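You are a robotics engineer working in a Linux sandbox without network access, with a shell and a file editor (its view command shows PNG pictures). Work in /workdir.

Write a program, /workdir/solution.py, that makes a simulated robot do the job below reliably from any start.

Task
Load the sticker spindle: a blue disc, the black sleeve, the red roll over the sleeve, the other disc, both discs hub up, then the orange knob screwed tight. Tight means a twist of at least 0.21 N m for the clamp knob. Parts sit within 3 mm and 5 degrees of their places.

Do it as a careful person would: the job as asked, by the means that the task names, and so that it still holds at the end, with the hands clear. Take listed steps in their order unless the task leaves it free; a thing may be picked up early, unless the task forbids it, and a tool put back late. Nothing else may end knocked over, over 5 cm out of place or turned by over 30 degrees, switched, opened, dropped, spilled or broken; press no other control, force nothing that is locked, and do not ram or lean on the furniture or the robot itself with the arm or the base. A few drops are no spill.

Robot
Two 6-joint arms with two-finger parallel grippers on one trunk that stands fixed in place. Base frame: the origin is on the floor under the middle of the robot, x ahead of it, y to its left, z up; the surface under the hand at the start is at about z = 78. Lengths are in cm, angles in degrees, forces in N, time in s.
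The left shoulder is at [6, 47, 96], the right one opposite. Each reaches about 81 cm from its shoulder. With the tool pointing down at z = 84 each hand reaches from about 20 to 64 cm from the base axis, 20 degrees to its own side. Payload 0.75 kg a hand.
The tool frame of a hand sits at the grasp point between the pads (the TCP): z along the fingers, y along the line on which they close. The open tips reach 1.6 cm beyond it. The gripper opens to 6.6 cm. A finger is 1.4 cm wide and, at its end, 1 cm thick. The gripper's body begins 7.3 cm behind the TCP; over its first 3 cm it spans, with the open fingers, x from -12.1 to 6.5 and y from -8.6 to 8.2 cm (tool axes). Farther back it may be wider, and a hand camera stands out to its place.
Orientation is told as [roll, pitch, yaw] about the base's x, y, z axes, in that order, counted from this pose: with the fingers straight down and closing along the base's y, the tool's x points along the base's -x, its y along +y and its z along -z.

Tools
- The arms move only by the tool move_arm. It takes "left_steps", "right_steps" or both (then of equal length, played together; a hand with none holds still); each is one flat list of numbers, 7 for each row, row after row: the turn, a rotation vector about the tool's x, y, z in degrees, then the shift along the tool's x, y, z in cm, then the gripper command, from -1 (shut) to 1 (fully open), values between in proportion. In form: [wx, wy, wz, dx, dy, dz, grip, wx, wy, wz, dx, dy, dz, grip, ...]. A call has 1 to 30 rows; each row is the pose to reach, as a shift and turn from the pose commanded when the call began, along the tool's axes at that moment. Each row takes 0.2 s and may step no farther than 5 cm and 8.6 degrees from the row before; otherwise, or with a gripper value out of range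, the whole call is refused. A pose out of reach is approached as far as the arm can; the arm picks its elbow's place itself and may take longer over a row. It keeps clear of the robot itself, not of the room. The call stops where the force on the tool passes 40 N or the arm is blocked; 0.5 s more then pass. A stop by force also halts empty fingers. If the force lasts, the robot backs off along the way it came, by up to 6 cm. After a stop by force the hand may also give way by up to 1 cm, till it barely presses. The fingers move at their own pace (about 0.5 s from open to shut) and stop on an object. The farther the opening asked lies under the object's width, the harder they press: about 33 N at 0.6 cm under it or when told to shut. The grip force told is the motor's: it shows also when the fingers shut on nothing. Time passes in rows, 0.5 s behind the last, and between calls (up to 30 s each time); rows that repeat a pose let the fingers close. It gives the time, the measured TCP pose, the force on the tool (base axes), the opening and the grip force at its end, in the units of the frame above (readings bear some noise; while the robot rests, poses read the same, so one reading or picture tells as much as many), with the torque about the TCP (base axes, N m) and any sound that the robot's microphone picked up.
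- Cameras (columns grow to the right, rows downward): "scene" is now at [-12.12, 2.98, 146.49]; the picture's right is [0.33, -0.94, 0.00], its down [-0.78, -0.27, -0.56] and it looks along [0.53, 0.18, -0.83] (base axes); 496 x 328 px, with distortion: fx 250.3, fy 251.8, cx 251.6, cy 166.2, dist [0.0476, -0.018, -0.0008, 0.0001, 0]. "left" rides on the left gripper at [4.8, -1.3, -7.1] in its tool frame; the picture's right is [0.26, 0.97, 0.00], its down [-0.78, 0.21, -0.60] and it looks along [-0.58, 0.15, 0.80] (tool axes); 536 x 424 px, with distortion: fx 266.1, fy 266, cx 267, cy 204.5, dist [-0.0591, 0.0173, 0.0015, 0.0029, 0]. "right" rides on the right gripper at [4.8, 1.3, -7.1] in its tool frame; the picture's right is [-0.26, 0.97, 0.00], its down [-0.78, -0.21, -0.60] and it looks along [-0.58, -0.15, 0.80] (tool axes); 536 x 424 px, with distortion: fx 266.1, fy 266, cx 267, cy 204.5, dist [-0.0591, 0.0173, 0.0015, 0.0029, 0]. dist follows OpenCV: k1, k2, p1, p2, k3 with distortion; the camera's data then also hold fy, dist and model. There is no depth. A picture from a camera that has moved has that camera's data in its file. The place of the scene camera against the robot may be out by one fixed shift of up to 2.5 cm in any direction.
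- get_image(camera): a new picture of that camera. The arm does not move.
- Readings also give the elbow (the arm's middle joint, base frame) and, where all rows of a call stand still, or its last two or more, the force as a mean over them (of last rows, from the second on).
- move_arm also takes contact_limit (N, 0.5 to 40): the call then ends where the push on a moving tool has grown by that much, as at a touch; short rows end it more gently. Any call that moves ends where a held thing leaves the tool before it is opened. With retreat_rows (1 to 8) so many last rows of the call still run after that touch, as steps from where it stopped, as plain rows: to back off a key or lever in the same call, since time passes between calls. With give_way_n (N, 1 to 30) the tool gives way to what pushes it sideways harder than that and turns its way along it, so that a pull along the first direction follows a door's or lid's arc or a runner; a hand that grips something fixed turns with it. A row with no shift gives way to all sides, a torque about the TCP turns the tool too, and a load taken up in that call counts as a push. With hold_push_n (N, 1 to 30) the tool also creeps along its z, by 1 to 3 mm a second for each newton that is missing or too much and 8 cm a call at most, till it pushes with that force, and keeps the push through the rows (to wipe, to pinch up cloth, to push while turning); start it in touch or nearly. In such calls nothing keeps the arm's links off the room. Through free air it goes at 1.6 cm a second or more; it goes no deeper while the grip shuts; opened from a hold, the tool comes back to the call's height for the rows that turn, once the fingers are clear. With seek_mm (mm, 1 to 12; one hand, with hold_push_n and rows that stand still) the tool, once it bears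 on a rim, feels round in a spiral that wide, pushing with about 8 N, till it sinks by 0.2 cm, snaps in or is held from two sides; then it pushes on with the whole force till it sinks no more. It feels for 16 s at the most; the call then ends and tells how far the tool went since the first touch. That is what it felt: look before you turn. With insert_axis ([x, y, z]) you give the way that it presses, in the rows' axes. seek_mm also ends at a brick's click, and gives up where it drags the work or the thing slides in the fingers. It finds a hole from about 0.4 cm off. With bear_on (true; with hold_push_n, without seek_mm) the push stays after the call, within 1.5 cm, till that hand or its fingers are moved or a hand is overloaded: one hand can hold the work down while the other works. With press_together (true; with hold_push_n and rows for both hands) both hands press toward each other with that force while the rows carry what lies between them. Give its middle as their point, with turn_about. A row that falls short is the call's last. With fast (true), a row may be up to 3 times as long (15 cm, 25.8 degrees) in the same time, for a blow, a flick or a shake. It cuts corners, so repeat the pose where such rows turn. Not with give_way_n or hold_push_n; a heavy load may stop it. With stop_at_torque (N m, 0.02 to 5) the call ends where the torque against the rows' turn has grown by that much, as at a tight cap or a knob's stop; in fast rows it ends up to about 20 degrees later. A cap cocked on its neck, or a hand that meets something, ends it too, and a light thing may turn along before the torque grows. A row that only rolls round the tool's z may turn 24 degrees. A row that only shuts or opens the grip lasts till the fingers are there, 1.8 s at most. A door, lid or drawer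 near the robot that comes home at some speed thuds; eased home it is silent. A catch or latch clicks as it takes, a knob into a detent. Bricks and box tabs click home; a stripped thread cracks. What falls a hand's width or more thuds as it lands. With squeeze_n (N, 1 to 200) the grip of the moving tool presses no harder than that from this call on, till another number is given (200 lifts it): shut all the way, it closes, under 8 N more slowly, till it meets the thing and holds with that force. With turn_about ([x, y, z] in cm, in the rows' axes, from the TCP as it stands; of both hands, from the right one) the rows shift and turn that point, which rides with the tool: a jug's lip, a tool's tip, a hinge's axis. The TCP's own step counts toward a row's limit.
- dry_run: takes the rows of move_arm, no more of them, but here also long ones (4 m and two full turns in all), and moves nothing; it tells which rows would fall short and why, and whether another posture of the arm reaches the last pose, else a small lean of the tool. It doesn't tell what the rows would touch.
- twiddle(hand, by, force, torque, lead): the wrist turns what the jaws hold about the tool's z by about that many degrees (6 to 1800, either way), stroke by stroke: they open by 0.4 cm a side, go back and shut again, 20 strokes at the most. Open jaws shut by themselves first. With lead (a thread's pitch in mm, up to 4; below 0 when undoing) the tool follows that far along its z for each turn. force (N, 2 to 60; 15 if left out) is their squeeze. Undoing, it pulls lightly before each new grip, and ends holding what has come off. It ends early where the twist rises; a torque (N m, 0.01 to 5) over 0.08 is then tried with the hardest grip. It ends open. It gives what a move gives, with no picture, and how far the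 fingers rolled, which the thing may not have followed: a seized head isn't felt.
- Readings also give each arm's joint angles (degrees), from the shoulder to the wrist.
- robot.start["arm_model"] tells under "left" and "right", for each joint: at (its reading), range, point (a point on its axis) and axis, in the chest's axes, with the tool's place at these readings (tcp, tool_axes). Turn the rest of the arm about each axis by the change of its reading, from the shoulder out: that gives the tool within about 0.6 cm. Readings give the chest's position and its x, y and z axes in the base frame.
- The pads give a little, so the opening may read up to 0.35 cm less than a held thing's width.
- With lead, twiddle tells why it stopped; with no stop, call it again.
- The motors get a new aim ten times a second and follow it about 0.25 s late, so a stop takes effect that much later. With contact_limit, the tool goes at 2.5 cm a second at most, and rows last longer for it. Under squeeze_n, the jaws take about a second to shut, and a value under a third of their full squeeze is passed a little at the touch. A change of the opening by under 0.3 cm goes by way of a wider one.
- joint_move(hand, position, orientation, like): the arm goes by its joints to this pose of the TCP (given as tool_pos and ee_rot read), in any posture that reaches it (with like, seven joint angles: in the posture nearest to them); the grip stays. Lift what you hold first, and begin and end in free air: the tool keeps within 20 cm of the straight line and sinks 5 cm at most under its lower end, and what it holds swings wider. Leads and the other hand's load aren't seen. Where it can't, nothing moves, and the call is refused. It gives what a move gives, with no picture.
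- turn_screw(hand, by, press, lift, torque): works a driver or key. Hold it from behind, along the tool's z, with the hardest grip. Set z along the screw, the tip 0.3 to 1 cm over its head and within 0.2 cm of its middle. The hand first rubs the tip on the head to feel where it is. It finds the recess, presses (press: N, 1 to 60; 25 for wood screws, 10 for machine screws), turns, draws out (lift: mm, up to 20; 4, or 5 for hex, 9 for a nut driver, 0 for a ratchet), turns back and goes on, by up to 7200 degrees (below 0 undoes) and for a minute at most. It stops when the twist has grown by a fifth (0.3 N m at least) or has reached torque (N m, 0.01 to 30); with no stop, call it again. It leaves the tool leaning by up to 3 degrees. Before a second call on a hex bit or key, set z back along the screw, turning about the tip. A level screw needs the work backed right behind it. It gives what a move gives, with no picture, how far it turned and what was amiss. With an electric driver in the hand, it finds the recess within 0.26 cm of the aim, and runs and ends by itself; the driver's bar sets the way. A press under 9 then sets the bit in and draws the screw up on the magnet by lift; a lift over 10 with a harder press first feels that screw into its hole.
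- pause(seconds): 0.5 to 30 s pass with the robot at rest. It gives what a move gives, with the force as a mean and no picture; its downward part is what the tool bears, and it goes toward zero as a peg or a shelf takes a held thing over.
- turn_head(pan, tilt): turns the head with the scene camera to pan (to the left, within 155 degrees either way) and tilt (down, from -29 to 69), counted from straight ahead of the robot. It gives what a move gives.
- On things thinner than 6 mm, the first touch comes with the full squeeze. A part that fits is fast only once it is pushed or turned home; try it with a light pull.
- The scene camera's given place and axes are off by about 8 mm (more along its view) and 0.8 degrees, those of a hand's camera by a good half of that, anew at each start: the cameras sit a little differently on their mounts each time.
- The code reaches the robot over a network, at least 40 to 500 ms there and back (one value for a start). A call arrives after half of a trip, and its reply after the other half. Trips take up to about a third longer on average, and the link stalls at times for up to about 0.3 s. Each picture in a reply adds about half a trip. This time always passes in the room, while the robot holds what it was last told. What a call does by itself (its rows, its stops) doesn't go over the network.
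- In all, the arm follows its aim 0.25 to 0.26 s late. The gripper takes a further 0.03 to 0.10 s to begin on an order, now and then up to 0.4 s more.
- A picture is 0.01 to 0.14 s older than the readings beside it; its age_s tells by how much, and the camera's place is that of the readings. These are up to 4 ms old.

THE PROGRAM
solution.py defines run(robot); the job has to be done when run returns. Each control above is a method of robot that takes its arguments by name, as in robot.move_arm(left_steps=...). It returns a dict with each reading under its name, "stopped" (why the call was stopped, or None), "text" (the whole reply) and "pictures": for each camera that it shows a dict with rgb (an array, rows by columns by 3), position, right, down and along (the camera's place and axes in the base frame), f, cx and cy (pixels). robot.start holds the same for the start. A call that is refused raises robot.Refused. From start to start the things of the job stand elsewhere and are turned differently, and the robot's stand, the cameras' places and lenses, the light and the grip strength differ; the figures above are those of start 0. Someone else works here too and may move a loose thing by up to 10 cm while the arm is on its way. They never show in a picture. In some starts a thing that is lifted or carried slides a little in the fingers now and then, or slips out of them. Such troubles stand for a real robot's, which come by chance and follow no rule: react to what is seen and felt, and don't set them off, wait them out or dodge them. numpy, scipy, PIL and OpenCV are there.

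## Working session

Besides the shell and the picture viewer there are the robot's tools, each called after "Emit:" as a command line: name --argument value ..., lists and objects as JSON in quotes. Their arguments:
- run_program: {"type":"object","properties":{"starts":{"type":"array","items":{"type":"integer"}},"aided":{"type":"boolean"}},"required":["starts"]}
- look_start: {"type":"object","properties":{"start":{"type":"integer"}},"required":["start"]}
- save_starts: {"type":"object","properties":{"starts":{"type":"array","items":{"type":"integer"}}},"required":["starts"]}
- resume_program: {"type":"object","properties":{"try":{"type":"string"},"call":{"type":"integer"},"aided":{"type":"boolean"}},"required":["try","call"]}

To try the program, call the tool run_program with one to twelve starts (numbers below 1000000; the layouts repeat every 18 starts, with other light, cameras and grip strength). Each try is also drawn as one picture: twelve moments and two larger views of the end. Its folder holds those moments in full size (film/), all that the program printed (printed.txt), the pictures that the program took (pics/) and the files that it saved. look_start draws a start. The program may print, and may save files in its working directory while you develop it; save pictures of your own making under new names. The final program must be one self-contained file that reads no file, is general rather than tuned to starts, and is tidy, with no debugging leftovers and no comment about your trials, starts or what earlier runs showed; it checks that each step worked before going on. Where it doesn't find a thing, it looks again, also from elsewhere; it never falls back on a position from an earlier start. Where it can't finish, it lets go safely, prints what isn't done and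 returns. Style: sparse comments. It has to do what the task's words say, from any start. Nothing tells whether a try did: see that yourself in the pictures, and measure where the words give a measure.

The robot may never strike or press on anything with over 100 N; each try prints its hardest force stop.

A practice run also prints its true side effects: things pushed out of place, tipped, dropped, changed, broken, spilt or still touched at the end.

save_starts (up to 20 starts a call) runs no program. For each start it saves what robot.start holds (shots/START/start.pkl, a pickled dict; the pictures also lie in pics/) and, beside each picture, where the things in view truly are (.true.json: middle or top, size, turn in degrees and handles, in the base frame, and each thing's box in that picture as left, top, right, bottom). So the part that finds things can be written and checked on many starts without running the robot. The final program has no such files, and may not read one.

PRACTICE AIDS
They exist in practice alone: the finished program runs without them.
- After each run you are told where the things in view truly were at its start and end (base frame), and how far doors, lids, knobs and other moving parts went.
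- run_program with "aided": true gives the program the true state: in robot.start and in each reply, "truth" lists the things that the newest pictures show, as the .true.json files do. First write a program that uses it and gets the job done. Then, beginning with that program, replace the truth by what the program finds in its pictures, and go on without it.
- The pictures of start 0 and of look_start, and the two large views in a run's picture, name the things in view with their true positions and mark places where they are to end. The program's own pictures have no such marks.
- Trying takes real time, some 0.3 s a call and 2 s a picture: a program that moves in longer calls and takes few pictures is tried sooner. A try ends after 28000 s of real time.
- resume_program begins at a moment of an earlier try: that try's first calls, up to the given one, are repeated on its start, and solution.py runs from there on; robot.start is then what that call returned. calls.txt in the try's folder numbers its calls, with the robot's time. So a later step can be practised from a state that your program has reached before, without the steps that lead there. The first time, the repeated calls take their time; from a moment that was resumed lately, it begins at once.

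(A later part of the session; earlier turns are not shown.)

```bash
cd /workdir && cat src/c_fit.py src/d_arm.py
```

```text
# ---------------------------------------------------------------- fitting outlines

PIVOT = {'disc': .6, 'sleeve': 2.8, 'roll': 5.6, 'knob': 1.6, 'spindle': .8}


def hidden(points, eye, foot, axes, kind):
    """Which points a thing hides from the eye."""
    start, ray = (points - foot) @ axes, (eye - points) @ axes
    rise = np.where(np.abs(ray[:, 2]) < 1e-6, 1e-6, ray[:, 2])
    out = np.zeros(len(points), bool)
    for r, bottom, top in SHAPES[kind]['solid']:
        t0, t1 = np.sort(np.clip((np.array([[bottom + .02], [top - .02]]) - start[:, 2]) / rise, 0, 1), 0)
        t = np.clip(-(start[:, :2] * ray[:, :2]).sum(1) / ((ray[:, :2] ** 2).sum(1) + 1e-9), t0, t1)
        out |= (t1 > t0) & (np.linalg.norm(start[:, :2] + t[:, None] * ray[:, :2], axis=1) < r - .03)
    return out


def round_outline(kind, eye, threaded):
    """A thing's visible edge points in its own axes. Each row: point, outward, tangent, contrast, roughness."""
    facing, distance, rows = np.arctan2(eye[1], eye[0]), np.hypot(eye[0], eye[1]), []
    for style, r, z, end, contrast in SHAPES[kind]['edges']:
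        half = np.arccos(min(r / max(distance, 1e-6), 1))
        if style == 'side':
            count = int(4 + 2 * (z[1] - z[0])) * (half > .3)
            a, z = np.repeat([-half, half], count), np.tile(np.linspace(*z, count), 2)
        else:
            a = np.linspace(-np.pi, np.pi, 60 if r > 2 else 41 if r > 1 else 24, endpoint=False)
            wall, back, face = (np.abs(a) < .9 * half) & (half > .2), np.abs(a) > half, (eye[2] - z) * end > 0
            a = a[{'rim': back if face else wall, 'face': back & face, 'crease': wall & face, 'band': wall,
                   'mark': (a < 9) & face, 'hole': (a < 9) & face & (not threaded)}[style]]
        radial = np.c_[np.cos(a + facing), np.sin(a + facing), 0 * a]
        out = radial * (style != 'band') + end * UP * (style in ('rim', 'band'))
        along = np.tile(UP, (len(a), 1)) if style == 'side' else np.cross(UP, radial)
        rough = SHAPES[kind].get('ribs', 0) * (r > 1)
        rows.append(np.c_[r * radial + np.outer(z + 0 * a, UP), out, along, np.tile([contrast, rough], (len(a), 1))])
    rows = np.vstack(rows)
    return rows[~hidden(rows[:, :3], eye, np.zeros(3), np.eye(3), kind)]


def finger_outline(gap):
    rows = []
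    for side in (-1, 1):
        for a, b, out, s in (((.94, -.01, 1.6), (-.04, -.01, 1.6), (0, -1, .3), np.linspace(.2, .8, 6)),
                             ((-.04, -.01, 1.6), (-2.41, .65, -5), (-1, -1, 0), np.linspace(.04, .97, 24)),
                             ((.94, .185, 1.6), (2.07, 2.61, -4), (.5, 1, 1), np.linspace(.04, .75, 24))):
            a, b = np.array(a), np.array(b)
            for f in s:
                row = np.array([a + f * (b - a) + [0, gap / 2, 0], unit(np.array(out)), unit(b - a)])
                rows.append(np.r_[(row * [1, side, 1]).ravel(), DARK, 0])
    return np.array(rows)


def placed(rows, origin, axes):
    """The points, outward directions and tangents of an outline at a pose."""
    return origin + rows[:, :3] @ axes.T, rows[:, 3:6] @ axes.T, rows[:, 6:9] @ axes.T


def edge_frames(view, points, out, along):
    uv = view.project(points)
    tangent = unit(view.project(points + .01 * along) - uv + 1e-12)
    normal = tangent[:, ::-1] * [1, -1]
    outward = ((view.project(points + .01 * out) - uv) * normal).sum(1)
    return uv, tangent, normal * np.where(outward < 0, -1, 1)[:, None]


def sample(view, uv, contrast):
    return map_coordinates(view.contrasts, [uv[..., 1], uv[..., 0], contrast + 0 * uv[..., 0]], order=1, mode='nearest')


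def edge_search(view, uv, tangent, normal, contrast, span):
    """Where the contrast drops most along each normal, and whether it drops at all."""
    s = np.arange(-span - 1, span + 1.01, .25)
    spots = uv + s[:, None, None] * normal + np.array([-1., 0, 1])[:, None, None, None] * tangent
    profile = sample(view, spots, contrast).mean(0).T
    drop, s = profile[:, :-8] - profile[:, 8:], s[4:-4]
    best = np.argmax(drop * np.exp(-.5 * (s / span) ** 2), 1)
    peak = drop[np.arange(len(uv)), best]
    weight = np.maximum(drop - .5 * peak[:, None], 0) * (np.abs(s - s[best][:, None]) < 2.6)
    offset = (weight * s).sum(1) / (weight.sum(1) + 1e-9)
    return offset, (peak > 4) & (best > 0) & (best < len(s) - 1)


class Fit:
    """A rigid outline laid on the edges of one picture; small motions are taken about its pivot."""

    def __init__(self, view, outline, origin, axes, pivot, spread, spans, screens=(), masked=True):
        self.eye, self.eye_axes = view.p.copy(), view.R.copy()
        centre, self.axes = origin + pivot * axes[:, 2], axes
        prior, moved = np.diag(np.array(spread, float) ** -2), np.zeros(6)
        for span in spans:
            rows = outline((view.p - centre) @ self.axes + pivot * UP)
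            local = rows[:, :3] - pivot * UP
            points, out, along = placed(rows, centre - pivot * self.axes[:, 2], self.axes)
            uv, tangent, normal = edge_frames(view, points, out, along)
            shown = view.shows(uv) if masked else ((uv > 3) & (uv < view.size - 4)).all(1)
            for screen in screens:
                shown &= ~hidden(points, view.p, *screen)
            offset, clear = edge_search(view, uv, tangent, normal, rows[:, 9], span)
            target, used = uv + offset[:, None] * normal, shown & clear
            rough = rows[:, 10] * view.focal[0] / norm(centre - view.p)
            for _ in range(3):
                arms = local @ self.axes.T
                uv = view.project(centre + arms)
                slope = np.stack([((view.project(centre + arms + 1e-3 * e) - uv) * normal).sum(1) * 1e3
                                  for e in np.eye(3)], 1)
                J = np.hstack([slope, np.cross(arms, slope)])
                miss = ((uv - target) * normal).sum(1)
                weight = used / (1 + rough ** 2) / (1 + (miss / (span / 4 + 2 * rough)) ** 2)
                self.information, pull = J.T @ (J * weight[:, None]), J.T @ (miss * weight)
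                trust = prior * (span / 2) ** 2
                step = -np.linalg.solve(self.information + trust, pull + trust @ moved)
                moved, centre, self.axes = moved + step, centre + step[:3], turn(step[3:]) @ self.axes
        self.pull = pull + self.information @ step
        self.centre, self.origin, self.axis = centre, centre - pivot * self.axes[:, 2], self.axes[:, 2]
        self.matched = int((used & (np.abs(miss) < 1.1 + rough)).sum())
        self.cover = shown.mean()
        self.quality = self.matched / max(shown.sum(), 12)
        self.points, self.target, self.used = uv, target, used

    def as_measurement(self, depth_share, tilt):
        """The correction that the edges alone ask for, and a matrix that whitens errors."""
        covariance = np.linalg.inv(self.information + np.diag([1e-2] * 3 + [1.] * 3))
        shift = -covariance @ self.pull
        ray = self.centre - self.eye
        covariance[:3, :3] += np.eye(3) * (.012 + .001 * norm(ray)) ** 2 + np.outer(ray, ray) * depth_share ** 2
        covariance[3:, 3:] += np.eye(3) * tilt ** 2
        return shift, np.linalg.cholesky(np.linalg.inv(covariance)).T


def fit_thing(view, kind, foot, axes, spread, spans=(8, 5, 3, 3), screens=(), threaded=False):
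    return Fit(view, lambda eye: round_outline(kind, eye, threaded), foot, axes, PIVOT[kind], spread, spans, screens)


def box(*sides):
    """A grid of points, each side given as (half length, step)."""
    lines = [np.arange(-half, half + 1e-6, step) for half, step in sides]
    return np.stack(np.meshgrid(*lines), -1).reshape(-1, 3)


def best_shift(view, rows, origin, axes, shifts, masked=True):
    """Where an outline lies best on the picture's edges, as (score, origin, axes)."""
    points, out, along = placed(rows, origin, axes)
    normal = edge_frames(view, points, out, along)[2]
    uv = view.project(points + shifts[:, None])
    drop = sample(view, uv - 3 * normal, rows[:, 9]) - sample(view, uv + 3 * normal, rows[:, 9])
    score = (np.clip(drop, -10, 25) * (view.shows(uv) if masked else 1)).mean(1)
    return score.max(), origin + shifts[score.argmax()], axes


def search(view, kind, poses, shifts, spread, screens, threaded=False):
    """Fits from the most promising of many poses and shifts."""
    ranked = sorted((best_shift(view, round_outline(kind, (view.p - foot) @ axes, threaded), foot, axes, shifts)
                     for foot, axes in poses), key=lambda start: -start[0])
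    return [fit_thing(view, kind, foot, axes, spread, (7, 5, 4, 3, 3), screens, threaded) for _, foot, axes in ranked[:4]]


def resting_poses(kind, spot):
    """The ways in which a fallen part may rest with its middle over a point."""
    ways = [(0, 0), (np.pi, 0)][:2 if kind in ('disc', 'knob') else 1]
    if kind == 'disc':
        ways += [(tilt * DEG, yaw * DEG) for tilt in (15, 35, 165, 145) for yaw in range(0, 360, 45)]
    else:
        ways += [(np.pi / 2, yaw * DEG) for yaw in range(0, 360 if kind == 'knob' else 180, 15)]
    frames = [turn([0, 0, yaw]) @ turn([0, tilt, 0]) for tilt, yaw in ways]
    return [(spot - A[:, 2] * [1, 1, 0] * height(kind) / 2 - lowest(kind, A[:, 2]) * UP, A) for A in frames]


def fit_fingers(view, p, R, gap):
    """The open fingers in a hand picture, whose camera may sit some millimetres off its given place."""
    rows = finger_outline(gap)
    _, origin, _ = best_shift(view, rows, p, R, box((.9, .06), (.9, .06), (.5, .5)) @ view.R.T, masked=False)
    return Fit(view, lambda eye: rows, origin, R, 0., [.3] * 3 + [.6 * DEG] * 3, (8, 5, 3, 3), masked=False)


# ---------------------------------------------------------------- calibration

ARM_SPREAD = np.r_[[2.5 * DEG] * 6, [.6 * DEG] * 3, [.4] * 3, [.5 * DEG] * 3]
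SAGGING = [1, 2, 4]


class Survey:
    """Least squares over all sightings: joint offsets, sag, camera mounts, places and heights."""

    def __init__(self):
        self.x, self.prior, self.spread = np.zeros(0), np.zeros(0), np.zeros(0)
        self.sightings = []

    def add(self, values, spread):
        first = len(self.x)
        self.x, self.prior = np.r_[self.x, values], np.r_[self.prior, values]
        self.spread = np.r_[self.spread, spread + np.zeros(len(values))]
        return np.arange(first, len(self.x))

    def errors(self, sighting, cameras):
        arm, q, fit, place, shift, whiten = sighting
        if id(q) not in cameras:
            cameras[id(q)] = arm.camera(q)
        p, R, twist, tool_p, tool_R = cameras[id(q)]
        frame, J = fit.eye_axes @ R.T, np.zeros((6, len(self.x)))
        if place is None:
            centre, axes, twist = tool_p, tool_R, twist * (np.arange(15) >= 9)
            lean = turn_vector(frame @ axes @ fit.axes.T)
        else:
            index, pivot = place
            centre, lean = self.x[index] + pivot * UP, np.cross(fit.axis, frame @ UP)
            J[:3, index] = frame
        J[:3, arm.index] = frame @ (skew(centre - p) @ twist[3:] - twist[:3])
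        J[3:, arm.index] = -frame @ twist[3:]
        error = np.r_[fit.eye + frame @ (centre - p) - fit.centre, lean] - shift
        return whiten @ error, whiten @ J

    def solve(self):
        for scale in (30., 10., 4., 3., 3.):
            H, cameras = np.diag(self.spread ** -2), {}
            pull = (self.x - self.prior) / self.spread ** 2
            for sighting in self.sightings:
                error, J = self.errors(sighting, cameras)
                weight = 1 / (1 + error @ error / scale ** 2)
                H, pull = H + weight * J.T @ J, pull + weight * J.T @ error
            self.x = self.x - np.linalg.solve(H, pull)
        self.covariance = np.linalg.inv(H)

    def surprise(self, sighting):
        """How many standard deviations a new sighting lies from what is known so far."""
        error, J = self.errors(sighting, {})
        covariance = np.diag(self.spread ** 2)
        known = len(self.covariance)
        covariance[:known, :known] = self.covariance
        return float(np.sqrt(error @ np.linalg.solve(np.eye(6) + J @ covariance @ J.T, error)))


# ---------------------------------------------------------------- arms

FRICTION = np.array([.15, 1.05, .45, .2, .25, .2]) * DEG
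OPEN = 6.6


class Arm:
    """One arm, commanded in calibrated coordinates. q always holds joint angles as they are read."""

    def __init__(self, robot, hand, survey):
        self.robot, self.hand, self.survey = robot, hand, survey
        self.chain = Chain(robot.start, hand)
        self.index = survey.add(np.zeros(15), ARM_SPREAD)
        self.read(robot.start)
        p, R = tool_reading(robot.start, hand)
        view = View(robot.start['pictures'][hand])
        self.mount = (view.p - p) @ R, R.T @ view.R
        self.aim, self.lead, self.opening = self.q.copy(), np.zeros(6), OPEN
        self.finger_fits = self.looks = 0

    def read(self, reply):
        guess = np.array(reply[self.hand + '_joint angles'])[JOINTS] * DEG
        self.q = self.chain.inverse(*tool_reading(reply, self.hand), guess)
        self.gap, self.reply = reply[self.hand + '_finger_gap'], reply
        return reply

    def offsets(self, q):
        """True minus read joint angles, and their derivative by this arm's nine joint unknowns."""
        slope = np.hstack([np.eye(6), np.zeros((6, 3))])
        slope[SAGGING, [6, 7, 8]] = self.chain.forward(q)[2][2, SAGGING] / 50
        return slope @ self.survey.x[self.index[:9]], slope

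    def pose(self, q=None):
        q = self.q if q is None else q
        return self.chain.forward(q + self.offsets(q)[0])[:2]

    def camera(self, q):
        offsets, slope = self.offsets(q)
        p, R, J = self.chain.forward(q + offsets)
        x = self.survey.x[self.index]
        lever, twist = R @ (self.mount[0] + x[9:12]), np.zeros((6, 15))
        twist[:, :9] = np.vstack([J[:3] - skew(lever) @ J[3:], J[3:]]) @ slope
        twist[:3, 9:12] = twist[3:, 12:] = R
        return p + lever, R @ turn(x[12:]) @ self.mount[1], twist, p, R

    def picture(self):
        view = View(self.robot.get_image(camera=self.hand)['pictures'][self.hand])
        R = view.R @ self.mount[1].T
        view.q = self.chain.inverse(view.p - R @ self.mount[0], R, self.q)
        self.place(view)
        return view

    def place(self, view):
        """Puts a picture's camera where the calibration has it, and masks the fingers."""
        view.p, view.R, _, p, R = self.camera(view.q)
        view.blind[:] = 0
        for side in (-1, 1):
            for corners in (finger_corners, block_corners):
                view.mask(p + corners(self.gap, side) @ R.T)

    def joints(self, p, R, near=None):
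        """The readings at which the tool truly has this pose."""
        near = self.q if near is None else near
        q = self.chain.inverse(p, R, near + self.offsets(near)[0])
        return q - self.offsets(q - self.offsets(q)[0])[0]

    def posture(self, p, R):
        """As joints, in the elbow-up posture with the wrist unwound."""
        heading, sign = self.chain.heading(p), np.sign(self.chain.axes[0, 2])
        waist = self.chain.zero[0] + sign * (heading - self.chain.heading(self.chain.points[4]))
        return self.joints(p, R, np.array([waist, -30 * DEG, 95 * DEG, 0, 70 * DEG, 0]))

    def reaches(self, p, R):
        q, (low, high) = self.posture(p, R), self.chain.limits.T
        return norm(self.pose(q)[0] - p) < .1 and np.minimum(q - low, high - q).min() > 4 * DEG

    def grip_value(self):
        return float(np.clip(self.opening / OPEN * 2 - 1, -1, 1))

    def send(self, rows, **options):
        reply = self.read(self.robot.move_arm(**{self.hand + '_steps': [float(v) for v in rows]}, **options))
        if reply['stopped'] or 'seek_mm' in options:
            self.aim, self.lead = self.q.copy(), np.zeros(6)
            trace('STOP', str(reply['stopped'])[:70], [l for l in reply['text'].split('\n') if not l.startswith(('left', 'right', 'chest', 'head', 'time', 'stopped'))])
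        return reply['stopped']

    def follow(self, path, **options):
        """Plays a joint path. The aim leads each joint by its friction, in the way it is to move."""
        p0, R0, _ = self.chain.forward(self.aim)
        q, aim, lead, rows = self.q.copy(), self.aim.copy(), self.lead.copy(), []
        for target in path:
            step = np.where(np.abs(target - q) > 2e-4, target - q, 0)
            new_lead = np.where(step != 0, np.sign(step) * FRICTION, lead)
            q, aim, lead = q + step, aim + step + new_lead - lead, new_lead
            p, R, _ = self.chain.forward(aim)
            rows += [*turn_vector(R0.T @ R) / DEG, *(p - p0) @ R0, self.grip_value()]
        self.aim = aim
        stopped = self.send(rows, **options)
        if not stopped:
            short = q - self.q
            self.lead = np.clip(lead + np.where(short * lead < 0, .4, 1) * short, -FRICTION, FRICTION)
        return stopped

    def line(self, p, R, pace=1.5, **options):
        p0, R0 = self.pose()
        swing = turn_vector(R @ R0.T)
        count = int(np.clip(np.ceil(max(norm(p - p0) / pace, norm(swing) / (4 * DEG))), 1, 28))
        path = [self.q]
        for f in np.arange(1, count + 1) / count:
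            path.append(self.joints(p0 + f * (p - p0), turn(f * swing) @ R0, path[-1]))
        return self.follow(path[1:] + path[-1:], **options)

    def ease(self, p, R, pace=.5):
        """A guarded line; False if it is blocked. Friction alone can trip the guard once."""
        for attempt in range(4):
            before = self.pose()[0]
            if not self.line(p, R, pace, contact_limit=15):
                return True
            if attempt and norm(self.pose()[0] - p) > norm(before - p) - .3:
                break
        return False

    def swing(self, p, R):
        """Goes through free air by the joints."""
        goal = self.posture(p, R)
        for _ in range(4):
            poses = [self.chain.forward(self.q + f * (goal - self.q)) for f in np.linspace(0, 1, 9)]
            length = max(max(norm(a[0] - b[0]) / 2.8, norm(turn_vector(a[1].T @ b[1])) / (5.5 * DEG))
                         for a, b in zip(poses, poses[1:]))
            count = max(int(np.ceil(8 * length)), 1)
            path = [self.q + f * (goal - self.q) for f in np.arange(1, count + 1) / count][:28]
            if self.follow(path + path[-1:]):
                raise Trouble(f'the {self.hand} arm was stopped on its way')
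            if count <= 28:
                break

    def settle(self, p, R, point=np.zeros(3), within=.08, tries=5):
        """Trims the pose till a point that rides with the tool is where it should be."""
        for _ in range(tries):
            p_now, R_now = self.pose()
            error = p_now + R_now @ point - p - R @ point
            if norm(error * [1, 1, .4]) < within and norm(turn_vector(R_now.T @ R)) < .7 * DEG:
                break
            self.line(p, R)

    def grip(self, opening, **options):
        self.opening = opening
        self.send([0, 0, 0, 0, 0, 0, self.grip_value()] * 2, **options)

    def roll(self, angle, pace, **options):
        """Turns the wrist alone, clockwise seen from above."""
        count = max(int(np.ceil(abs(angle) / pace)), 1)
        self.aim[5] -= angle * np.sign(-self.chain.axes[5] @ self.chain.tool[:, 2])
        return self.send([v for i in range(count) for v in (0, 0, angle / DEG * (i + 1) / count, 0, 0, 0,
                                                            self.grip_value())], **options)

    def room_to_roll(self, direction):
        sign = direction * np.sign(self.chain.axes[5] @ self.chain.tool[:, 2])
        return (self.chain.limits[5, 1] - self.q[5] if sign > 0 else self.q[5] - self.chain.limits[5, 0]) - 15 * DEG

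    def twist(self):
        """The torque against a clockwise turn of the wrist."""
        return -float(self.reply[self.hand + '_ft_torque'] @ tool_reading(self.reply, self.hand)[1][:, 2])

    def feel_down(self):
        """Feels round on a rim till the held part sinks."""
        down = self.pose()[1].T @ -UP
        return self.send([0, 0, 0, 0, 0, 0, self.grip_value()] * 3, hold_push_n=7, seek_mm=4,
                         insert_axis=[float(v) for v in down])
```

```bash
cd /workdir && cat src/e_plan.py dev/devtools.py
```

```text
# ---------------------------------------------------------------- the table and the things on it

# heights above a part's foot: where the fingers pinch it, and how low their tips may go
GRIP_HEIGHTS = {'disc': (1.1, .55), 'sleeve': (2.4, 1.6), 'roll': (3.4, 2.6), 'knob': (1.05, .3)}
GRIP_WIDTH = {'disc': 2.4, 'sleeve': 2.4, 'roll': 5.6, 'knob': 2.75}
LEAN_RANGE = -33 * DEG, 47 * DEG
TIP = height('spindle')


def approach_opening(kind):
    return min(GRIP_WIDTH[kind] + 2., OPEN)


def gripper_boxes(opening):
    """Boxes round the hand, as (low corner, high corner) in tool axes; the finger tips come last."""
    boxes = [((-2, -8.6, -14), (2, 8.6, -7.3)), ((3.5, -2.7, -14), (6.6, 2.7, -6.6)),
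             ((-12.1, -3, -15), (-2, 3, -9.8)), ((-4, -4, -28), (4, 4, -14))]
    for x0, x1, thick, z0, z1 in ((-2.5, 2.4, 4., -7.3, -4.2), (-2.5, 2.4, 2.7, -4.2, -2), (-1.4, 1.7, 1.8, -2, 0),
                                  (-.7, 1.3, 1., 0, 1.6)):
        boxes += [((x0, opening / 2, z0), (x1, opening / 2 + thick, z1)),
                  ((x0, -opening / 2 - thick, z0), (x1, -opening / 2, z1))]
    return np.array(boxes)


def clearance(p, R, opening, cloud, table):
    """The room round the hand; negative where it would touch a thing or the table."""
    boxes = gripper_boxes(opening)
    if p[2] + (boxes[:-2] * R[2]).min(1).sum(1).min() < table + .1:
        return -1.
    near = (cloud[np.linalg.norm(cloud - p + 8 * R[:, 2], axis=1) < 17] - p) @ R
    outside = np.maximum(boxes[:, 0] - near[:, None], near[:, None] - boxes[:, 1])
    return float((np.linalg.norm(np.maximum(outside, 0), axis=2) + np.minimum(outside.max(2), 0)).min(initial=9.))


def grip_point(kind, lean):
    """The part's foot in tool axes when the fingers lean so much against its axis."""
    pinch, low = GRIP_HEIGHTS[kind]
    beyond = np.clip((pinch - low - .6 * abs(np.sin(lean))) / np.cos(lean), .2, .8)
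    return np.array([.25, 0, 1.6 - beyond]) - pinch * tool_axes(0, lean).T @ UP


def set_down_tilt(lean):
    """How far from upright a part held with this lean is when the hand is as low as the table allows."""
    return lean - np.clip(lean, *LEAN_RANGE)


class Thing:
    """state: lost, loose (upright on the table), fallen (in any other pose), held or fitted."""

    def __init__(self, survey, kind, level):
        self.survey, self.kind, self.level = survey, kind, level
        self.index, self.axes, self.state, self.seen = None, np.eye(3), 'lost', False
        self.latest = self.hold = None

    def put(self, foot):
        self.index, self.axes, self.state = np.r_[self.survey.add(foot[:2], 3.), self.level], np.eye(3), 'loose'

    def lay(self, foot, axis):
        level_axis = unit(np.cross(UP, axis) + 1e-9)
        self.index, self.state = self.survey.add(foot, 1.), 'fallen'
        self.axes = np.c_[np.cross(level_axis, axis), level_axis, axis]

    def lose(self):
        self.state, self.seen = 'lost', False

    @property
    def foot(self):
        return self.survey.x[self.index]

    @property
    def middle(self):
        return self.foot + self.axes[:, 2] * height(self.kind) / 2

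    @property
    def screen(self):
        return self.foot, self.axes, self.kind

    def cloud(self):
        points = [ring(r, z, int(8 + 7 * r)) for r, _, top in SHAPES[self.kind]['solid']
                  for z in np.arange(top, 0, -1.)]
        return np.vstack(points) @ self.axes.T + self.foot


class TableMap:
    """Which centimetre squares were seen to be bare wood, and which to be covered by equipment."""

    def __init__(self):
        self.grid = np.stack(np.meshgrid(np.arange(12., 80), np.arange(-55., 60), [0.], indexing='ij'), -1)[:, :, 0]
        self.wood, self.covered = np.zeros((2,) + self.grid.shape[:2])

    def add(self, view, level, things):
        points = (self.grid + level * UP).reshape(-1, 3)
        uv = view.project(points)
        shown = view.shows(uv) & (unit(view.p - points)[:, 2] > .4) & ((points - view.p) @ view.R[:, 2] > 5)
        for thing in things:
            shown &= ~hidden(points, view.p, *thing.screen)
            shown &= np.linalg.norm((points - thing.middle)[:, :2], axis=1) > radius(thing.kind) + 2
        cells = view.cells(uv)
        self.wood += (shown & (view.colour('wood')[cells] > .4)).reshape(self.wood.shape)
        self.covered += (shown & (view.colour('plain')[cells] > .4)).reshape(self.wood.shape)

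    def cloud(self, level):
        """Whatever covers the wood is taken to rise steeply from its border."""
        covered = ((self.covered > 0) & (self.wood == 0)).astype(np.uint8)
        covered = cv2.morphologyEx(covered, cv2.MORPH_OPEN, np.ones((5, 5), np.uint8))
        depth = cv2.distanceTransform(covered, cv2.DIST_L2, 3)
        tops = self.grid + np.minimum(2.7 + .8 * depth, 10)[..., None] * UP
        return np.vstack([tops[covered > 0], (self.grid + 1.5 * UP)[(covered > 0) & (depth < 1.5)]]) + level * UP

    def spots(self, margin):
        bare = cv2.morphologyEx((self.wood > self.covered).astype(np.uint8), cv2.MORPH_CLOSE, np.ones((3, 3), np.uint8))
        room = cv2.distanceTransform(np.pad(bare, 1), cv2.DIST_L2, 3)[1:-1, 1:-1]
        return self.grid[::2, ::2][room[::2, ::2] > margin]


def best_yaw(arm, pose, opening, rise, cloud, table):
    """The cheapest yaw for the tool pose that pose(yaw) gives and for rise cm above it, as (cost, yaw)."""
    options, best = [], (np.inf, 0.)
    for yaw in np.arange(-180, 180, 15) * DEG:
        p, R = pose(yaw)
        twist = (np.arctan2(-R[1, 0], -R[0, 0]) - arm.chain.heading(p) + np.pi) % (2 * np.pi) - np.pi
        slack = min(arm.chain.slack(p, R), arm.chain.slack(p + rise * UP, R))
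        if slack > 0 and R[2, 2] < -.5:
            options.append((.3 * twist ** 2 + .5 * max(1.5 - slack, 0), yaw, p, R))
    for cost, yaw, p, R in sorted(options, key=lambda option: option[0]):
        if cost >= best[0]:
            break
        room = clearance(p, R, opening, cloud, table)
        cost += 2 * max(2. - room, 0) ** 2
        if room > .3 and cost < best[0] and arm.reaches(p, R):
            best = cost, yaw
    return best

import pickle, time, traceback
np.set_printoptions(precision=2, suppress=True, linewidth=200)
_D = dict(robot=None, fits=[], n=0, out=None)
def trace(*a, fit=None, view=None):
    r = _D['robot']
    print('[%d %.0f]' % (len(r.L) - 1, r.last['time_s']) if r else '', *a, file=_D['out'], flush=True)
    if fit is not None: _D['fits'].append((r.npic if r else 0, str(a[1]), fit.points.astype(np.float32), fit.target.astype(np.float32), fit.used))
class Log:
    def __init__(s, robot):
        s.r = robot; s.L = [('start', {}, robot.start)]; s.last = robot.start; s.Refused = robot.Refused; s.start = robot.start; s.npic = 0
    def __getattr__(s, n):
        f = getattr(s.r, n)
        def g(**k):
            o = f(**k); s.L.append((n, k, o))
            if 'left_tool_pos' in o: s.last = o
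            for l in o.get('text', '').split('\n'):
                if any(w in l for w in ('sound', 'heard', 'thud', 'crack', 'click', 'micro')): trace('SOUND', l)
            if n == 'get_image': s.npic = len(s.L) - 1
            return o
        return g
    def save(s):
        L = []
        for n, k, o in s.L:
            o = dict(o)
            if 'pictures' in o: o['pictures'] = {c: dict(p) for c, p in o['pictures'].items()}
            L.append((n, k, o))
        pickle.dump(L, open('log.pkl', 'wb')); pickle.dump(_D['fits'], open('fits.pkl', 'wb'))
_print = print
def print(*a, **k):
    if 'file' not in k: trace('PRINT', *a)
    _print(*a, **k)
_run = run
def run(robot):
    _D['out'] = open('trace.txt', 'w'); r = _D['robot'] = Log(robot)
    try: _run(r)
    except Exception: print(traceback.format_exc())
    finally: r.save()
```

```bash
cd /workdir && cat src/f_job.py
```

```text
# ---------------------------------------------------------------- the job

# each part in its order, with the height of its seat above the table
STACK = [('disc', 1.35), ('sleeve', 3.15), ('roll', 1.78), ('disc', 7.55), ('knob', 9.37)]
SLEEVE_TOP = 7.55
THREAD_START = 10.
PITCH = .1
LEANS = np.array([0, 6, 12, 18, 24, 30, 36]) * DEG
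TRAVEL = 15.
TIGHT = .33


class Job:
    def __init__(self, robot):
        self.robot, self.survey, self.map = robot, Survey(), TableMap()
        self.arms = [Arm(robot, hand, self.survey) for hand in HANDS]
        self.level = self.survey.add([TABLE], .6)
        self.spindle = Thing(self.survey, 'spindle', self.level)
        self.parts = [Thing(self.survey, kind, self.level) for kind, _ in STACK]
        self.stack, self.active, self.tight = [], None, False
        self.head_shift = np.zeros(3)
        self.survey.solve()

    @property
    def table(self):
        return self.survey.x[self.level[0]]

    def standing(self, but=None):
        return [t for t in [self.spindle] + self.parts if t.state in ('loose', 'fitted') and t is not but]

    def obstacles(self, *but):
        return np.vstack([t.cloud() for t in self.standing() if t not in but] + [self.map.cloud(self.table)])

    def axis_point(self, rise):
        return self.spindle.foot + rise * UP

    # ---- moving about

    def within_reach(self, arm, p, R):
        inward = unit((arm.chain.shoulder - p) * [1, 1, 0])
        for _ in range(200):
            if arm.chain.slack(p, R) >= 0:
                break
            p = p + .2 * inward
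        return p

    def rise(self, arm, level):
        """Straight up as far as the arm reaches, then drawing in."""
        p, R = arm.pose()
        straight = [z for z in np.arange(level, p[2] + 1, -1.) if arm.chain.slack(np.r_[p[:2], z], R) > -.5]
        for z in straight[:1] + [level]:
            if arm.pose()[0][2] < z - 1.:
                goal = np.r_[p[:2], z]
                if arm.line(goal if z in straight else self.within_reach(arm, goal, R), R, pace=2.):
                    raise Trouble(f'the {arm.hand} arm was stopped on its way up')

    def park(self, arm):
        side = np.sign(arm.chain.shoulder[1])
        self.rise(arm, self.table + TRAVEL)
        arm.swing(np.array([20., 30 * side, self.table + 27]), tool_axes(-50 * DEG * side))
        if self.active is arm:
            self.active = None

    def travel(self, arm, p, R, hanging=0.):
        """Up, over everything, and to the spot above the pose."""
        if self.active not in (None, arm):
            self.park(self.active)
        self.active = arm
        level = self.table + TRAVEL + hanging
        self.rise(arm, level)
        arm.swing(self.within_reach(arm, np.r_[p[:2], max(p[2], level)], R), R)

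    def nearest_arm(self, point):
        return min(self.arms, key=lambda arm: norm(point - arm.chain.shoulder))

    def view_from(self, arm, target, distance, twist=0.):
        for lean in np.arange(0, 61, 5) * DEG:
            R = tool_axes(arm.chain.heading(target) + twist * (1 - lean), lean)
            p = target - R @ [-2., 0, distance]
            p[2] = max(p[2], self.table + TRAVEL + 2)
            if arm.chain.slack(p, R) > 1:
                break
        self.travel(arm, p, R)
        if arm.opening != OPEN:
            arm.grip(OPEN)

    # ---- seeing

    def head_view(self, pan=0, tilt=50):
        if self.active:
            self.park(self.active)
        self.robot.turn_head(pan=pan, tilt=tilt)
        view = View(self.robot.get_image(camera='scene')['pictures']['scene'])
        view.p += self.head_shift
        return view

    def vacant(self, thing, foot):
        return all(norm((foot - t.foot)[:2]) > radius(t.kind) + radius(thing.kind) - 1.2
                   for t in self.standing(thing) if t.seen or not thing.seen and thing.state == 'lost')

    def overview(self):
        """Rough places of everything from the head camera."""
        for pan, tilt in ((0, 50), (20, 45), (-20, 45), (0, 62), (0, 35)):
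            view = self.head_view(pan, tilt)
            found = candidates(view, 'spindle', np.array([42., 0, self.table]), 30, .45)
            if found:
                break
        else:
            raise Trouble('the spindle was not found')
        self.spindle.put(found[0][1])
        for part in sorted(self.parts, key=lambda t: -radius(t.kind)):
            for score, foot in candidates(view, part.kind, self.spindle.foot, 40, .2):
                if all(norm(foot - t.foot) > radius(t.kind) + radius(part.kind) for t in self.standing()):
                    part.put(foot)
                    trace('overview', part.kind, '%.2f' % score, foot)
                    break

    def sight(self, arm, view, thing, middle, reach):
        """Finds one thing within reach of a point and adds it to the survey."""
        fixed = thing.state == 'fitted' or thing is self.spindle
        spread = (1, 1, 1.2, .07, .07, .01) if arm.looks < 2 else (1, 1, .3, .02, .02, .01)
        starts = [middle] if thing.seen and arm.looks > 1 else []
        if not (fixed and starts):
            starts += [foot for _, foot in candidates(view, thing.kind, middle, reach) if self.vacant(thing, foot)]
        screens = [(t.foot, np.eye(3), t.kind) for t in self.standing(thing) if t.seen]
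        for foot in starts[:4]:
            fit = fit_thing(view, thing.kind, foot, np.eye(3), spread, screens=screens, threaded=thing.state == 'fitted')
            if fit.cover > .2: trace(arm.hand, thing.kind, thing.state, 'q %.2f cover %.2f' % (fit.quality, fit.cover), fit.origin - middle, fit=fit, view=view)
            if fit.quality < (.7 if fixed or foot is middle else .8) or fit.cover < .45:
                continue
            if arm.looks > 1 and not fixed and (abs(fit.origin[2] - self.table) > .7 or fit.axis[2] < .99):
                continue
            if thing.state == 'lost':
                thing.put(fit.origin)
            measurement = fit.as_measurement(.003 + .0012 * norm(fit.centre - fit.eye) / radius(thing.kind), .7 * DEG)
            sighting = (arm, view.q, fit, (thing.index, PIVOT[thing.kind]), *measurement)
            surprise = self.survey.surprise(sighting)
            if surprise > 3.5: trace('   surprise %.1f' % surprise, thing.kind)
            if surprise > 6:
                if fixed:
                    continue
                thing.put(fit.origin)
                sighting = (arm, view.q, fit, (thing.index, PIVOT[thing.kind]), *measurement)
            self.survey.sightings.append(sighting)
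            thing.seen, thing.latest = True, fit
            return True
        return False

    def look(self, arm, wanted=None):
        """Takes a hand picture and returns the things that were found in it."""
        view, found = arm.picture(), []
        if arm.opening == OPEN and arm.finger_fits < 4:
            fit = fit_fingers(view, *arm.pose(view.q), OPEN)
            if fit.quality > .7:
                self.survey.sightings.append((arm, view.q, fit, None, *fit.as_measurement(.004, .15 * DEG)))
                arm.finger_fits += 1
                self.survey.solve()
                arm.place(view)
        below = np.r_[view.p[:2], self.table] + view.R[:, 2] * [6, 6, 0]
        for thing in ([] if self.stack else [self.spindle]) + self.parts:
            if thing.state == 'held' or thing.state == 'lost' and not arm.looks:
                continue
            if thing.state == 'lost':
                middle, reach = below, 25
            else:
                in_view = view.shows(view.project(thing.foot + ring(1.5, PIVOT[thing.kind], 6))).all()
                middle, reach = thing.foot, 12 if in_view or thing is wanted or not thing.seen else 3
            if self.sight(arm, view, thing, middle, reach):
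                found.append(thing)
                if not arm.looks and len(found) == 1:
                    self.survey.solve()
                    arm.place(view)
        self.survey.solve()
        arm.place(view)
        arm.looks += bool(found)
        if arm.looks > 1:
            self.map.add(view, self.table, self.standing())
        return found

    def calibrate(self, arm):
        seen = 0
        for distance, twist in ((26, 0), (18, 1.1), (18, -1.1), (15, 0), (22, .6), (22, -.6), (30, 0), (17, 0)):
            self.view_from(arm, self.spindle.foot, distance, twist)
            seen += self.spindle in self.look(arm)
            if seen >= 4 and arm.finger_fits >= 2:
                return
        raise Trouble(f'the {arm.hand} hand camera did not find the spindle')

    def find(self, part):
        """Looks where the part was, where the head camera sees something like it, then all over."""
        def spots():
            if part.place is not None:
                yield part.foot
            for pan, tilt in ((0, 50), (15, 42)):
                view = self.head_view(pan, tilt)
                yield from [foot for _, foot in candidates(view, part.kind, self.spindle.foot, 45, .15)
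                            if self.vacant(part, foot)][:3]
            for dy in (0, 15, -15, 30, -25):
                for dx in (-8, 8):
                    yield self.spindle.foot + [dx, dy, 0]

        part.state, part.seen = 'lost', False
        for spot in spots():
            arm = self.nearest_arm(spot)
            self.view_from(arm, spot, 21)
            if part in self.look(arm):
                return
        raise Trouble(f'the {part.kind} was not found')

    def in_tool(self, arm, part, hold, threaded=False):
        """Measures the pose of a part between the fingers in the tool's axes; None if it is not there."""
        view = arm.picture()
        p, R = arm.pose(view.q)
        view.p, view.R = (view.p - p) @ R, R.T @ view.R
        screens = [((self.spindle.foot - p) @ R, R.T, 'spindle')]
        grip = np.array([0, 0, 1.])
        best = None
        for tilt, slide in [(0, 0)] + [(t, s) for t in (0, -.15, .15, -.3, .3) for s in (0, .4, .8, -.4)]:
            swing = turn([0, tilt, 0])
            fit = fit_thing(view, part.kind, grip + swing @ (hold[0] - grip) + slide * R.T @ -UP, swing @ hold[1],
                            (.3, .1, .3, .03, .06, .01), (12, 7, 4, 3) if best else (7, 4, 3, 3), screens, threaded)
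            if best is None or fit.matched > best.matched:
                best = fit
            if best.quality > .8:
                break
        change = turn_vector(best.axes @ hold[1].T)
        trace('in hand', part.kind, 'q %.2f cover %.2f' % (best.quality, best.cover), best.origin, best.origin - hold[0],
              change / DEG, 'gap', arm.gap, fit=best, view=view)
        if best.quality < .55 or best.cover < .3:
            return None
        axes = hold[1] if norm(change) < (3.5 if part.kind == 'knob' else .8) * DEG else best.axes
        return best.centre - PIVOT[part.kind] * axes[:, 2], axes

    def holds(self, arm, part):
        return arm.opening == 0 and abs(arm.gap + .12 - GRIP_WIDTH[part.kind]) < .3

    def check_hold(self, arm, part, threaded=False):
        """Makes sure that the part is still in the hand, and tells how far it has slid there."""
        hold = self.in_tool(arm, part, part.hold, threaded) if self.holds(arm, part) else None
        if hold is None:
            raise Trouble(f'the {part.kind} is not in the hand as it should be')
        slid, part.hold = norm(hold[0] - part.hold[0]), hold
        return slid

    # ---- planning

    def leg(self, part, start, goal, rise, around):
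        """The cheapest way to take a part from one place to another: (cost, arm, lean, yaw, end yaw)."""
        best, cloud = (np.inf,), self.obstacles(part)
        for arm in self.arms:
            for lean in LEANS:
                if 8 * lean ** 2 < best[0]:
                    cost, yaw = best_yaw(arm, part.kind, start, lean, 4., cloud)
                    more, end_yaw = best_yaw(arm, part.kind, goal, lean, rise, around) if cost < best[0] else (0, 0)
                    best = min(best, (cost + more + 8 * lean ** 2, arm, lean, yaw, end_yaw), key=lambda b: b[0])
        return best

    def direct_leg(self, part, start, seat):
        around = self.obstacles(part, self.spindle, *self.stack)
        return self.leg(part, start, self.axis_point(seat), TIP + 1 - seat, around)

    def free_spots(self, part, near):
        spots = self.map.spots(radius(part.kind) + 1.5) + self.table * UP
        for thing in self.standing(part):
            spots = spots[np.linalg.norm((spots - thing.foot)[:, :2], axis=1) > radius(thing.kind) + radius(part.kind) + 3]
        return spots[np.argsort(np.linalg.norm(spots - near, axis=1))]

    def route(self, part, seat):
        """The first leg toward the spindle, and the spot where it ends if the other arm has to go on."""
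        best, via = self.direct_leg(part, part.foot, seat), None
        if best[0] > 4:
            cloud, least = self.obstacles(part), best[0] - 2
            for spot in self.free_spots(part, np.array([28., 0, self.table]))[:40:3]:
                first = self.leg(part, part.foot, spot, 4., cloud)
                if first[0] < least and first[0] + self.direct_leg(part, spot, seat)[0] < least:
                    best, via, least = first, spot, first[0] + self.direct_leg(part, spot, seat)[0]
        if best[0] == np.inf:
            raise Trouble(f'there is no room to take the {part.kind}')
        trace('route', part.kind, '%.2f' % best[0], best[1].hand, np.array(best[2:]) / DEG, via)
        return best[1:], via

    # ---- handling

    def pick(self, arm, part, lean, yaw):
        """Takes a standing part; False if it turns out to stand elsewhere."""
        R, point, planned = tool_axes(yaw, lean), grip_point(part.kind, lean), part.foot
        above = (height(part.kind) - GRIP_HEIGHT[part.kind] + 1.5) * UP
        self.travel(arm, planned - R @ point, R)
        arm.opening = approach_opening(part.kind)
        self.look(arm, part)
        if norm(part.foot - planned) > 1 or clearance(planned - R @ point, R, arm.opening, self.obstacles(part)) < .1:
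            return False
        if arm.line(part.foot - R @ point + above + .5 * UP, R, pace=1.) or part not in self.look(arm, part):
            part.seen = False
            return False
        if norm(part.foot - planned) > 1:
            return False
        ray = part.latest.centre - part.latest.eye
        foot = part.latest.centre + ray * (self.table - part.latest.origin[2]) / ray[2] - PIVOT[part.kind] * UP
        p = foot - R @ point
        arm.settle(p + above - .6 * UP, R, point, .25, 2)
        if not arm.ease(p + .3 * UP, R):
            raise Trouble(f'the fingers met something above the {part.kind}')
        arm.settle(p, R, point, .13, 3)
        p, R = arm.pose()
        hold = self.in_tool(arm, part, ((foot - p) @ R, R.T))
        if hold is None or norm(hold[0] - point) > .6:
            return False
        arm.grip(0, squeeze_n=200)
        part.state, part.hold = 'held', (hold[0] * [1, 0, 1], R.T)
        if arm.line(p + 4 * UP, R, pace=1.):
            raise Trouble(f'lifting the {part.kind} was stopped')
        self.check_hold(arm, part)
        return True

    def holding_pose(self, part, foot, yaw):
        """The tool pose at which the held part stands upright on a point."""
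        axis = part.hold[1][:, 2]
        R = tool_axes(yaw, np.arctan2(-axis[0], -axis[2]))
        R = align(R @ axis, UP) @ R
        return foot - R @ part.hold[0], R

    def held_foot(self, arm, part):
        p, R = arm.pose()
        return p + R @ part.hold[0]

    def carry(self, arm, part, foot, yaw):
        p, R = self.holding_pose(part, np.r_[foot[:2], self.table + TIP + 2], yaw)
        self.travel(arm, p, R, p[2] - self.table - TRAVEL)
        self.check_hold(arm, part)

    def lower(self, arm, part, foot, yaw, pace=.5):
        """Moves the held part's foot toward a point and tells how far above it the foot stays."""
        stopped = arm.line(*self.holding_pose(part, foot, yaw), pace=pace, contact_limit=16)
        trace('  lower %.2f' % (foot[2] - self.table), self.held_foot(arm, part) - np.r_[foot[:2], self.table], arm.reply[arm.hand + '_wrist_force'], stopped)
        if not self.holds(arm, part):
            raise Trouble(f'the {part.kind} left the hand')
        return self.held_foot(arm, part)[2] - foot[2]

    def set_down(self, arm, part, spot, yaw):
        self.carry(arm, part, spot, yaw)
        self.lower(arm, part, spot + 2 * UP, yaw, 1.)
        self.check_hold(arm, part)
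        for _ in range(3):
            if self.lower(arm, part, spot, yaw) < .12:
                break
        foot = self.held_foot(arm, part)
        arm.grip(approach_opening(part.kind))
        part.put(foot)
        self.rise(arm, self.table + TRAVEL)

    def enter(self, arm, part, rim, yaw):
        """Gets the held part's hole over a rim at this height of the spindle."""
        threaded, depth = rim < TIP, .55 if part.kind == 'knob' else .8
        for attempt in range(5):
            for _ in range(3):
                p, R = self.holding_pose(part, self.axis_point(rim + .55), yaw)
                if arm.chain.slack(p, R) < -.8:
                    raise Trouble(f'the {part.kind} is held too aslant to reach the spindle')
                arm.settle(p, R, part.hold[0], .1)
                if self.check_hold(arm, part, threaded) < .08:
                    break
            trace('  hover', self.held_foot(arm, part) - self.spindle.foot)
            goal = self.axis_point(rim - depth)
            entered = any(self.lower(arm, part, goal, yaw, .3) < depth - .35 for _ in range(2))
            if not entered:
                arm.feel_down()
                trace('  felt', self.held_foot(arm, part) - self.spindle.foot)
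            self.check_hold(arm, part, True)
            offset = self.held_foot(arm, part) - self.axis_point(rim)
            if offset[2] < -.3 and norm(offset[:2]) < .45:
                return
        raise Trouble(f'the {part.kind} did not go on')

    def thread(self, arm, part, seat, yaw):
        """Slides the held part down the spindle to its seat and lets go."""
        self.carry(arm, part, self.spindle.foot, yaw)
        self.enter(arm, part, TIP, yaw)
        if part.kind == 'roll':
            self.lower(arm, part, self.axis_point(SLEEVE_TOP + 1.), yaw)
            self.enter(arm, part, SLEEVE_TOP, yaw)
        rest = THREAD_START if part.kind == 'knob' else seat
        for attempt in range(8):
            left = self.held_foot(arm, part)[2] - self.table - rest
            if left < .25:
                self.check_hold(arm, part, True)
                if self.held_foot(arm, part)[2] - self.table - rest < .3:
                    break
            self.lower(arm, part, self.axis_point(rest + (.6 if left > 1.5 else 0)), yaw)
        else:
            raise Trouble(f'the {part.kind} sticks on the spindle')
        arm.grip(approach_opening(part.kind))
        part.state, part.place = 'fitted', self.spindle.place
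        self.stack.append(part)
        if not self.seated(arm, part, rest):
            raise Trouble(f'the {part.kind} is not on its seat')

    def seated(self, arm, part, seat):
        """Measures how high a part sits on the spindle."""
        part.level = self.survey.add([self.table + seat], .7)
        for distance, twist in ((13, 0), (12, .9), (12, -.9)):
            self.view_from(arm, self.axis_point(seat), distance, twist)
            if part in self.look(arm):
                trace('seat', part.kind, part.foot - self.spindle.foot)
                if abs(part.foot[2] - self.table - seat) < .25:
                    return True
        return False

    def recover(self):
        """Frees the working hand: what it still holds goes back on the table."""
        arm = self.active
        for part in [t for t in self.parts if t.state == 'held']:
            arm.send([0, 0, 0, 0, 0, 0, arm.grip_value()] * 2)
            if self.holds(arm, part):
                cloud, lean = self.obstacles(part), np.arctan2(-part.hold[1][0, 2], -part.hold[1][2, 2])
                for spot in self.free_spots(part, part.foot)[:60]:
                    cost, yaw = best_yaw(arm, part.kind, spot, lean, 4., cloud)
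                    if cost < 2:
                        return self.set_down(arm, part, spot, yaw)
            part.put(np.r_[arm.pose()[0][:2], 0])
            part.state, part.seen = 'lost', False
            arm.grip(approach_opening(part.kind))
        if arm:
            self.rise(arm, self.table + TRAVEL)

    def load(self, kind, seat):
        failures, done = 0, len(self.stack)
        for _ in range(16):
            try:
                waiting = [t for t in self.parts if t.kind == kind and t.state != 'fitted']
                part = min(waiting, key=lambda t: norm(t.foot - self.spindle.foot) if t.seen else np.inf)
                if not part.seen:
                    self.find(part)
                (arm, lean, yaw, end_yaw), via = self.route(part, seat)
                if not self.pick(arm, part, lean, yaw):
                    trace('AGAIN', kind)
                elif via is None:
                    return self.thread(arm, part, seat, end_yaw)
                else:
                    self.set_down(arm, part, via, end_yaw)
            except Trouble as trouble:
                failures += 1
                if failures > 5 or len(self.stack) > done:
                    raise
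                print('Trying again:', trouble)
                self.recover()
        raise Trouble(f'the {kind} could not be taken')

    def take_knob(self, arm, knob, level):
        """Winds the open hand back and closes it lightly on the knob."""
        point = np.array([0, 0, 1.95])
        arm.roll(-arm.room_to_roll(-1), 22 * DEG)
        R = arm.pose()[1]
        R = align(R[:, 2], -UP) @ R
        arm.settle(self.axis_point(level) - R @ point, R, point, .12)
        arm.grip(0, squeeze_n=16)
        if not self.holds(arm, knob):
            raise Trouble('the fingers missed the knob')

    def cinch(self, arm, friction):
        """Turns on in small steps with the full grip; True once the twist is there."""
        arm.grip(0, squeeze_n=200)
        twists = []
        while len(twists) < 20 and arm.room_to_roll(1) > -5 * DEG:
            arm.roll(5 * DEG, 2.5 * DEG)
            twists.append(arm.twist() - friction)
            if max(twists) > TIGHT and sum(t > .8 * TIGHT for t in twists) > 1:
                break
            if len(twists) > 5 and np.mean(twists[-4:]) < .1:
                break
        trace('cinch', np.array(twists), friction)
        return sum(t > .8 * TIGHT for t in twists) > 1

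    def tighten(self, knob, seat):
        """Screws the knob down stroke by stroke till it is tight."""
        arm = self.nearest_arm(self.spindle.foot)
        level, R = knob.foot[2] - self.table, tool_axes(arm.chain.heading(self.spindle.foot))
        self.travel(arm, self.axis_point(level + 2), R)
        arm.opening = 4.6
        if not arm.ease(self.axis_point(level + 2.2), R):
            raise Trouble('the fingers met something above the knob')
        idle, tight = [.04], False
        for _ in range(14):
            self.take_knob(arm, knob, max(level, seat))
            before, overdue = arm.q[5], level < seat - .15
            stopped = arm.roll(arm.room_to_roll(1) - overdue * 60 * DEG, 16 * DEG, stop_at_torque=.12)
            level -= PITCH * abs(arm.q[5] - before) / (2 * np.pi)
            trace('stroke %.0f' % (abs(arm.q[5] - before) / DEG), 'level %.2f' % level, 'twist %.3f' % arm.twist(), arm.gap, arm.pose()[0] - self.spindle.foot)
            if stopped or overdue:
                tight = arm.room_to_roll(1) > 40 * DEG and self.cinch(arm, np.clip(np.median(idle), .03, .1))
            else:
                idle.append(arm.twist())
            arm.grip(4.)
            if tight:
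                break
        if not self.seated(arm, knob, seat):
            raise Trouble('the knob is not down on the disc')
        if not tight:
            raise Trouble('the knob does not get tight')
        self.tight = True

    def work(self):
        for arm in self.arms:
            self.park(arm)
        self.overview()
        rough = self.spindle.foot
        for arm in sorted(self.arms, key=lambda a: norm(rough - a.chain.shoulder)):
            self.calibrate(arm)
        self.head_shift = (self.spindle.foot - rough) * [1, 1, 0]
        for t in self.standing(): trace(t.kind, t.foot, t.seen)
        for kind, seat in STACK:
            self.load(kind, seat)
        self.tighten(self.stack[-1], STACK[-1][1])

    def finish(self):
        self.recover()
        if self.active:
            self.park(self.active)


def run(robot):
    job = Job(robot)
    for stage in (job.work, job.finish):
        try:
            stage()
        except (Trouble, robot.Refused) as trouble:
            print('Stopped:', trouble)
    undone = [f'the {kind} is not fitted' for kind, _ in STACK[len(job.stack):]]
    print('Not done: ' + ', '.join(undone + ['the knob is not tight']) if not job.tight else 'The spindle is loaded.')
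```

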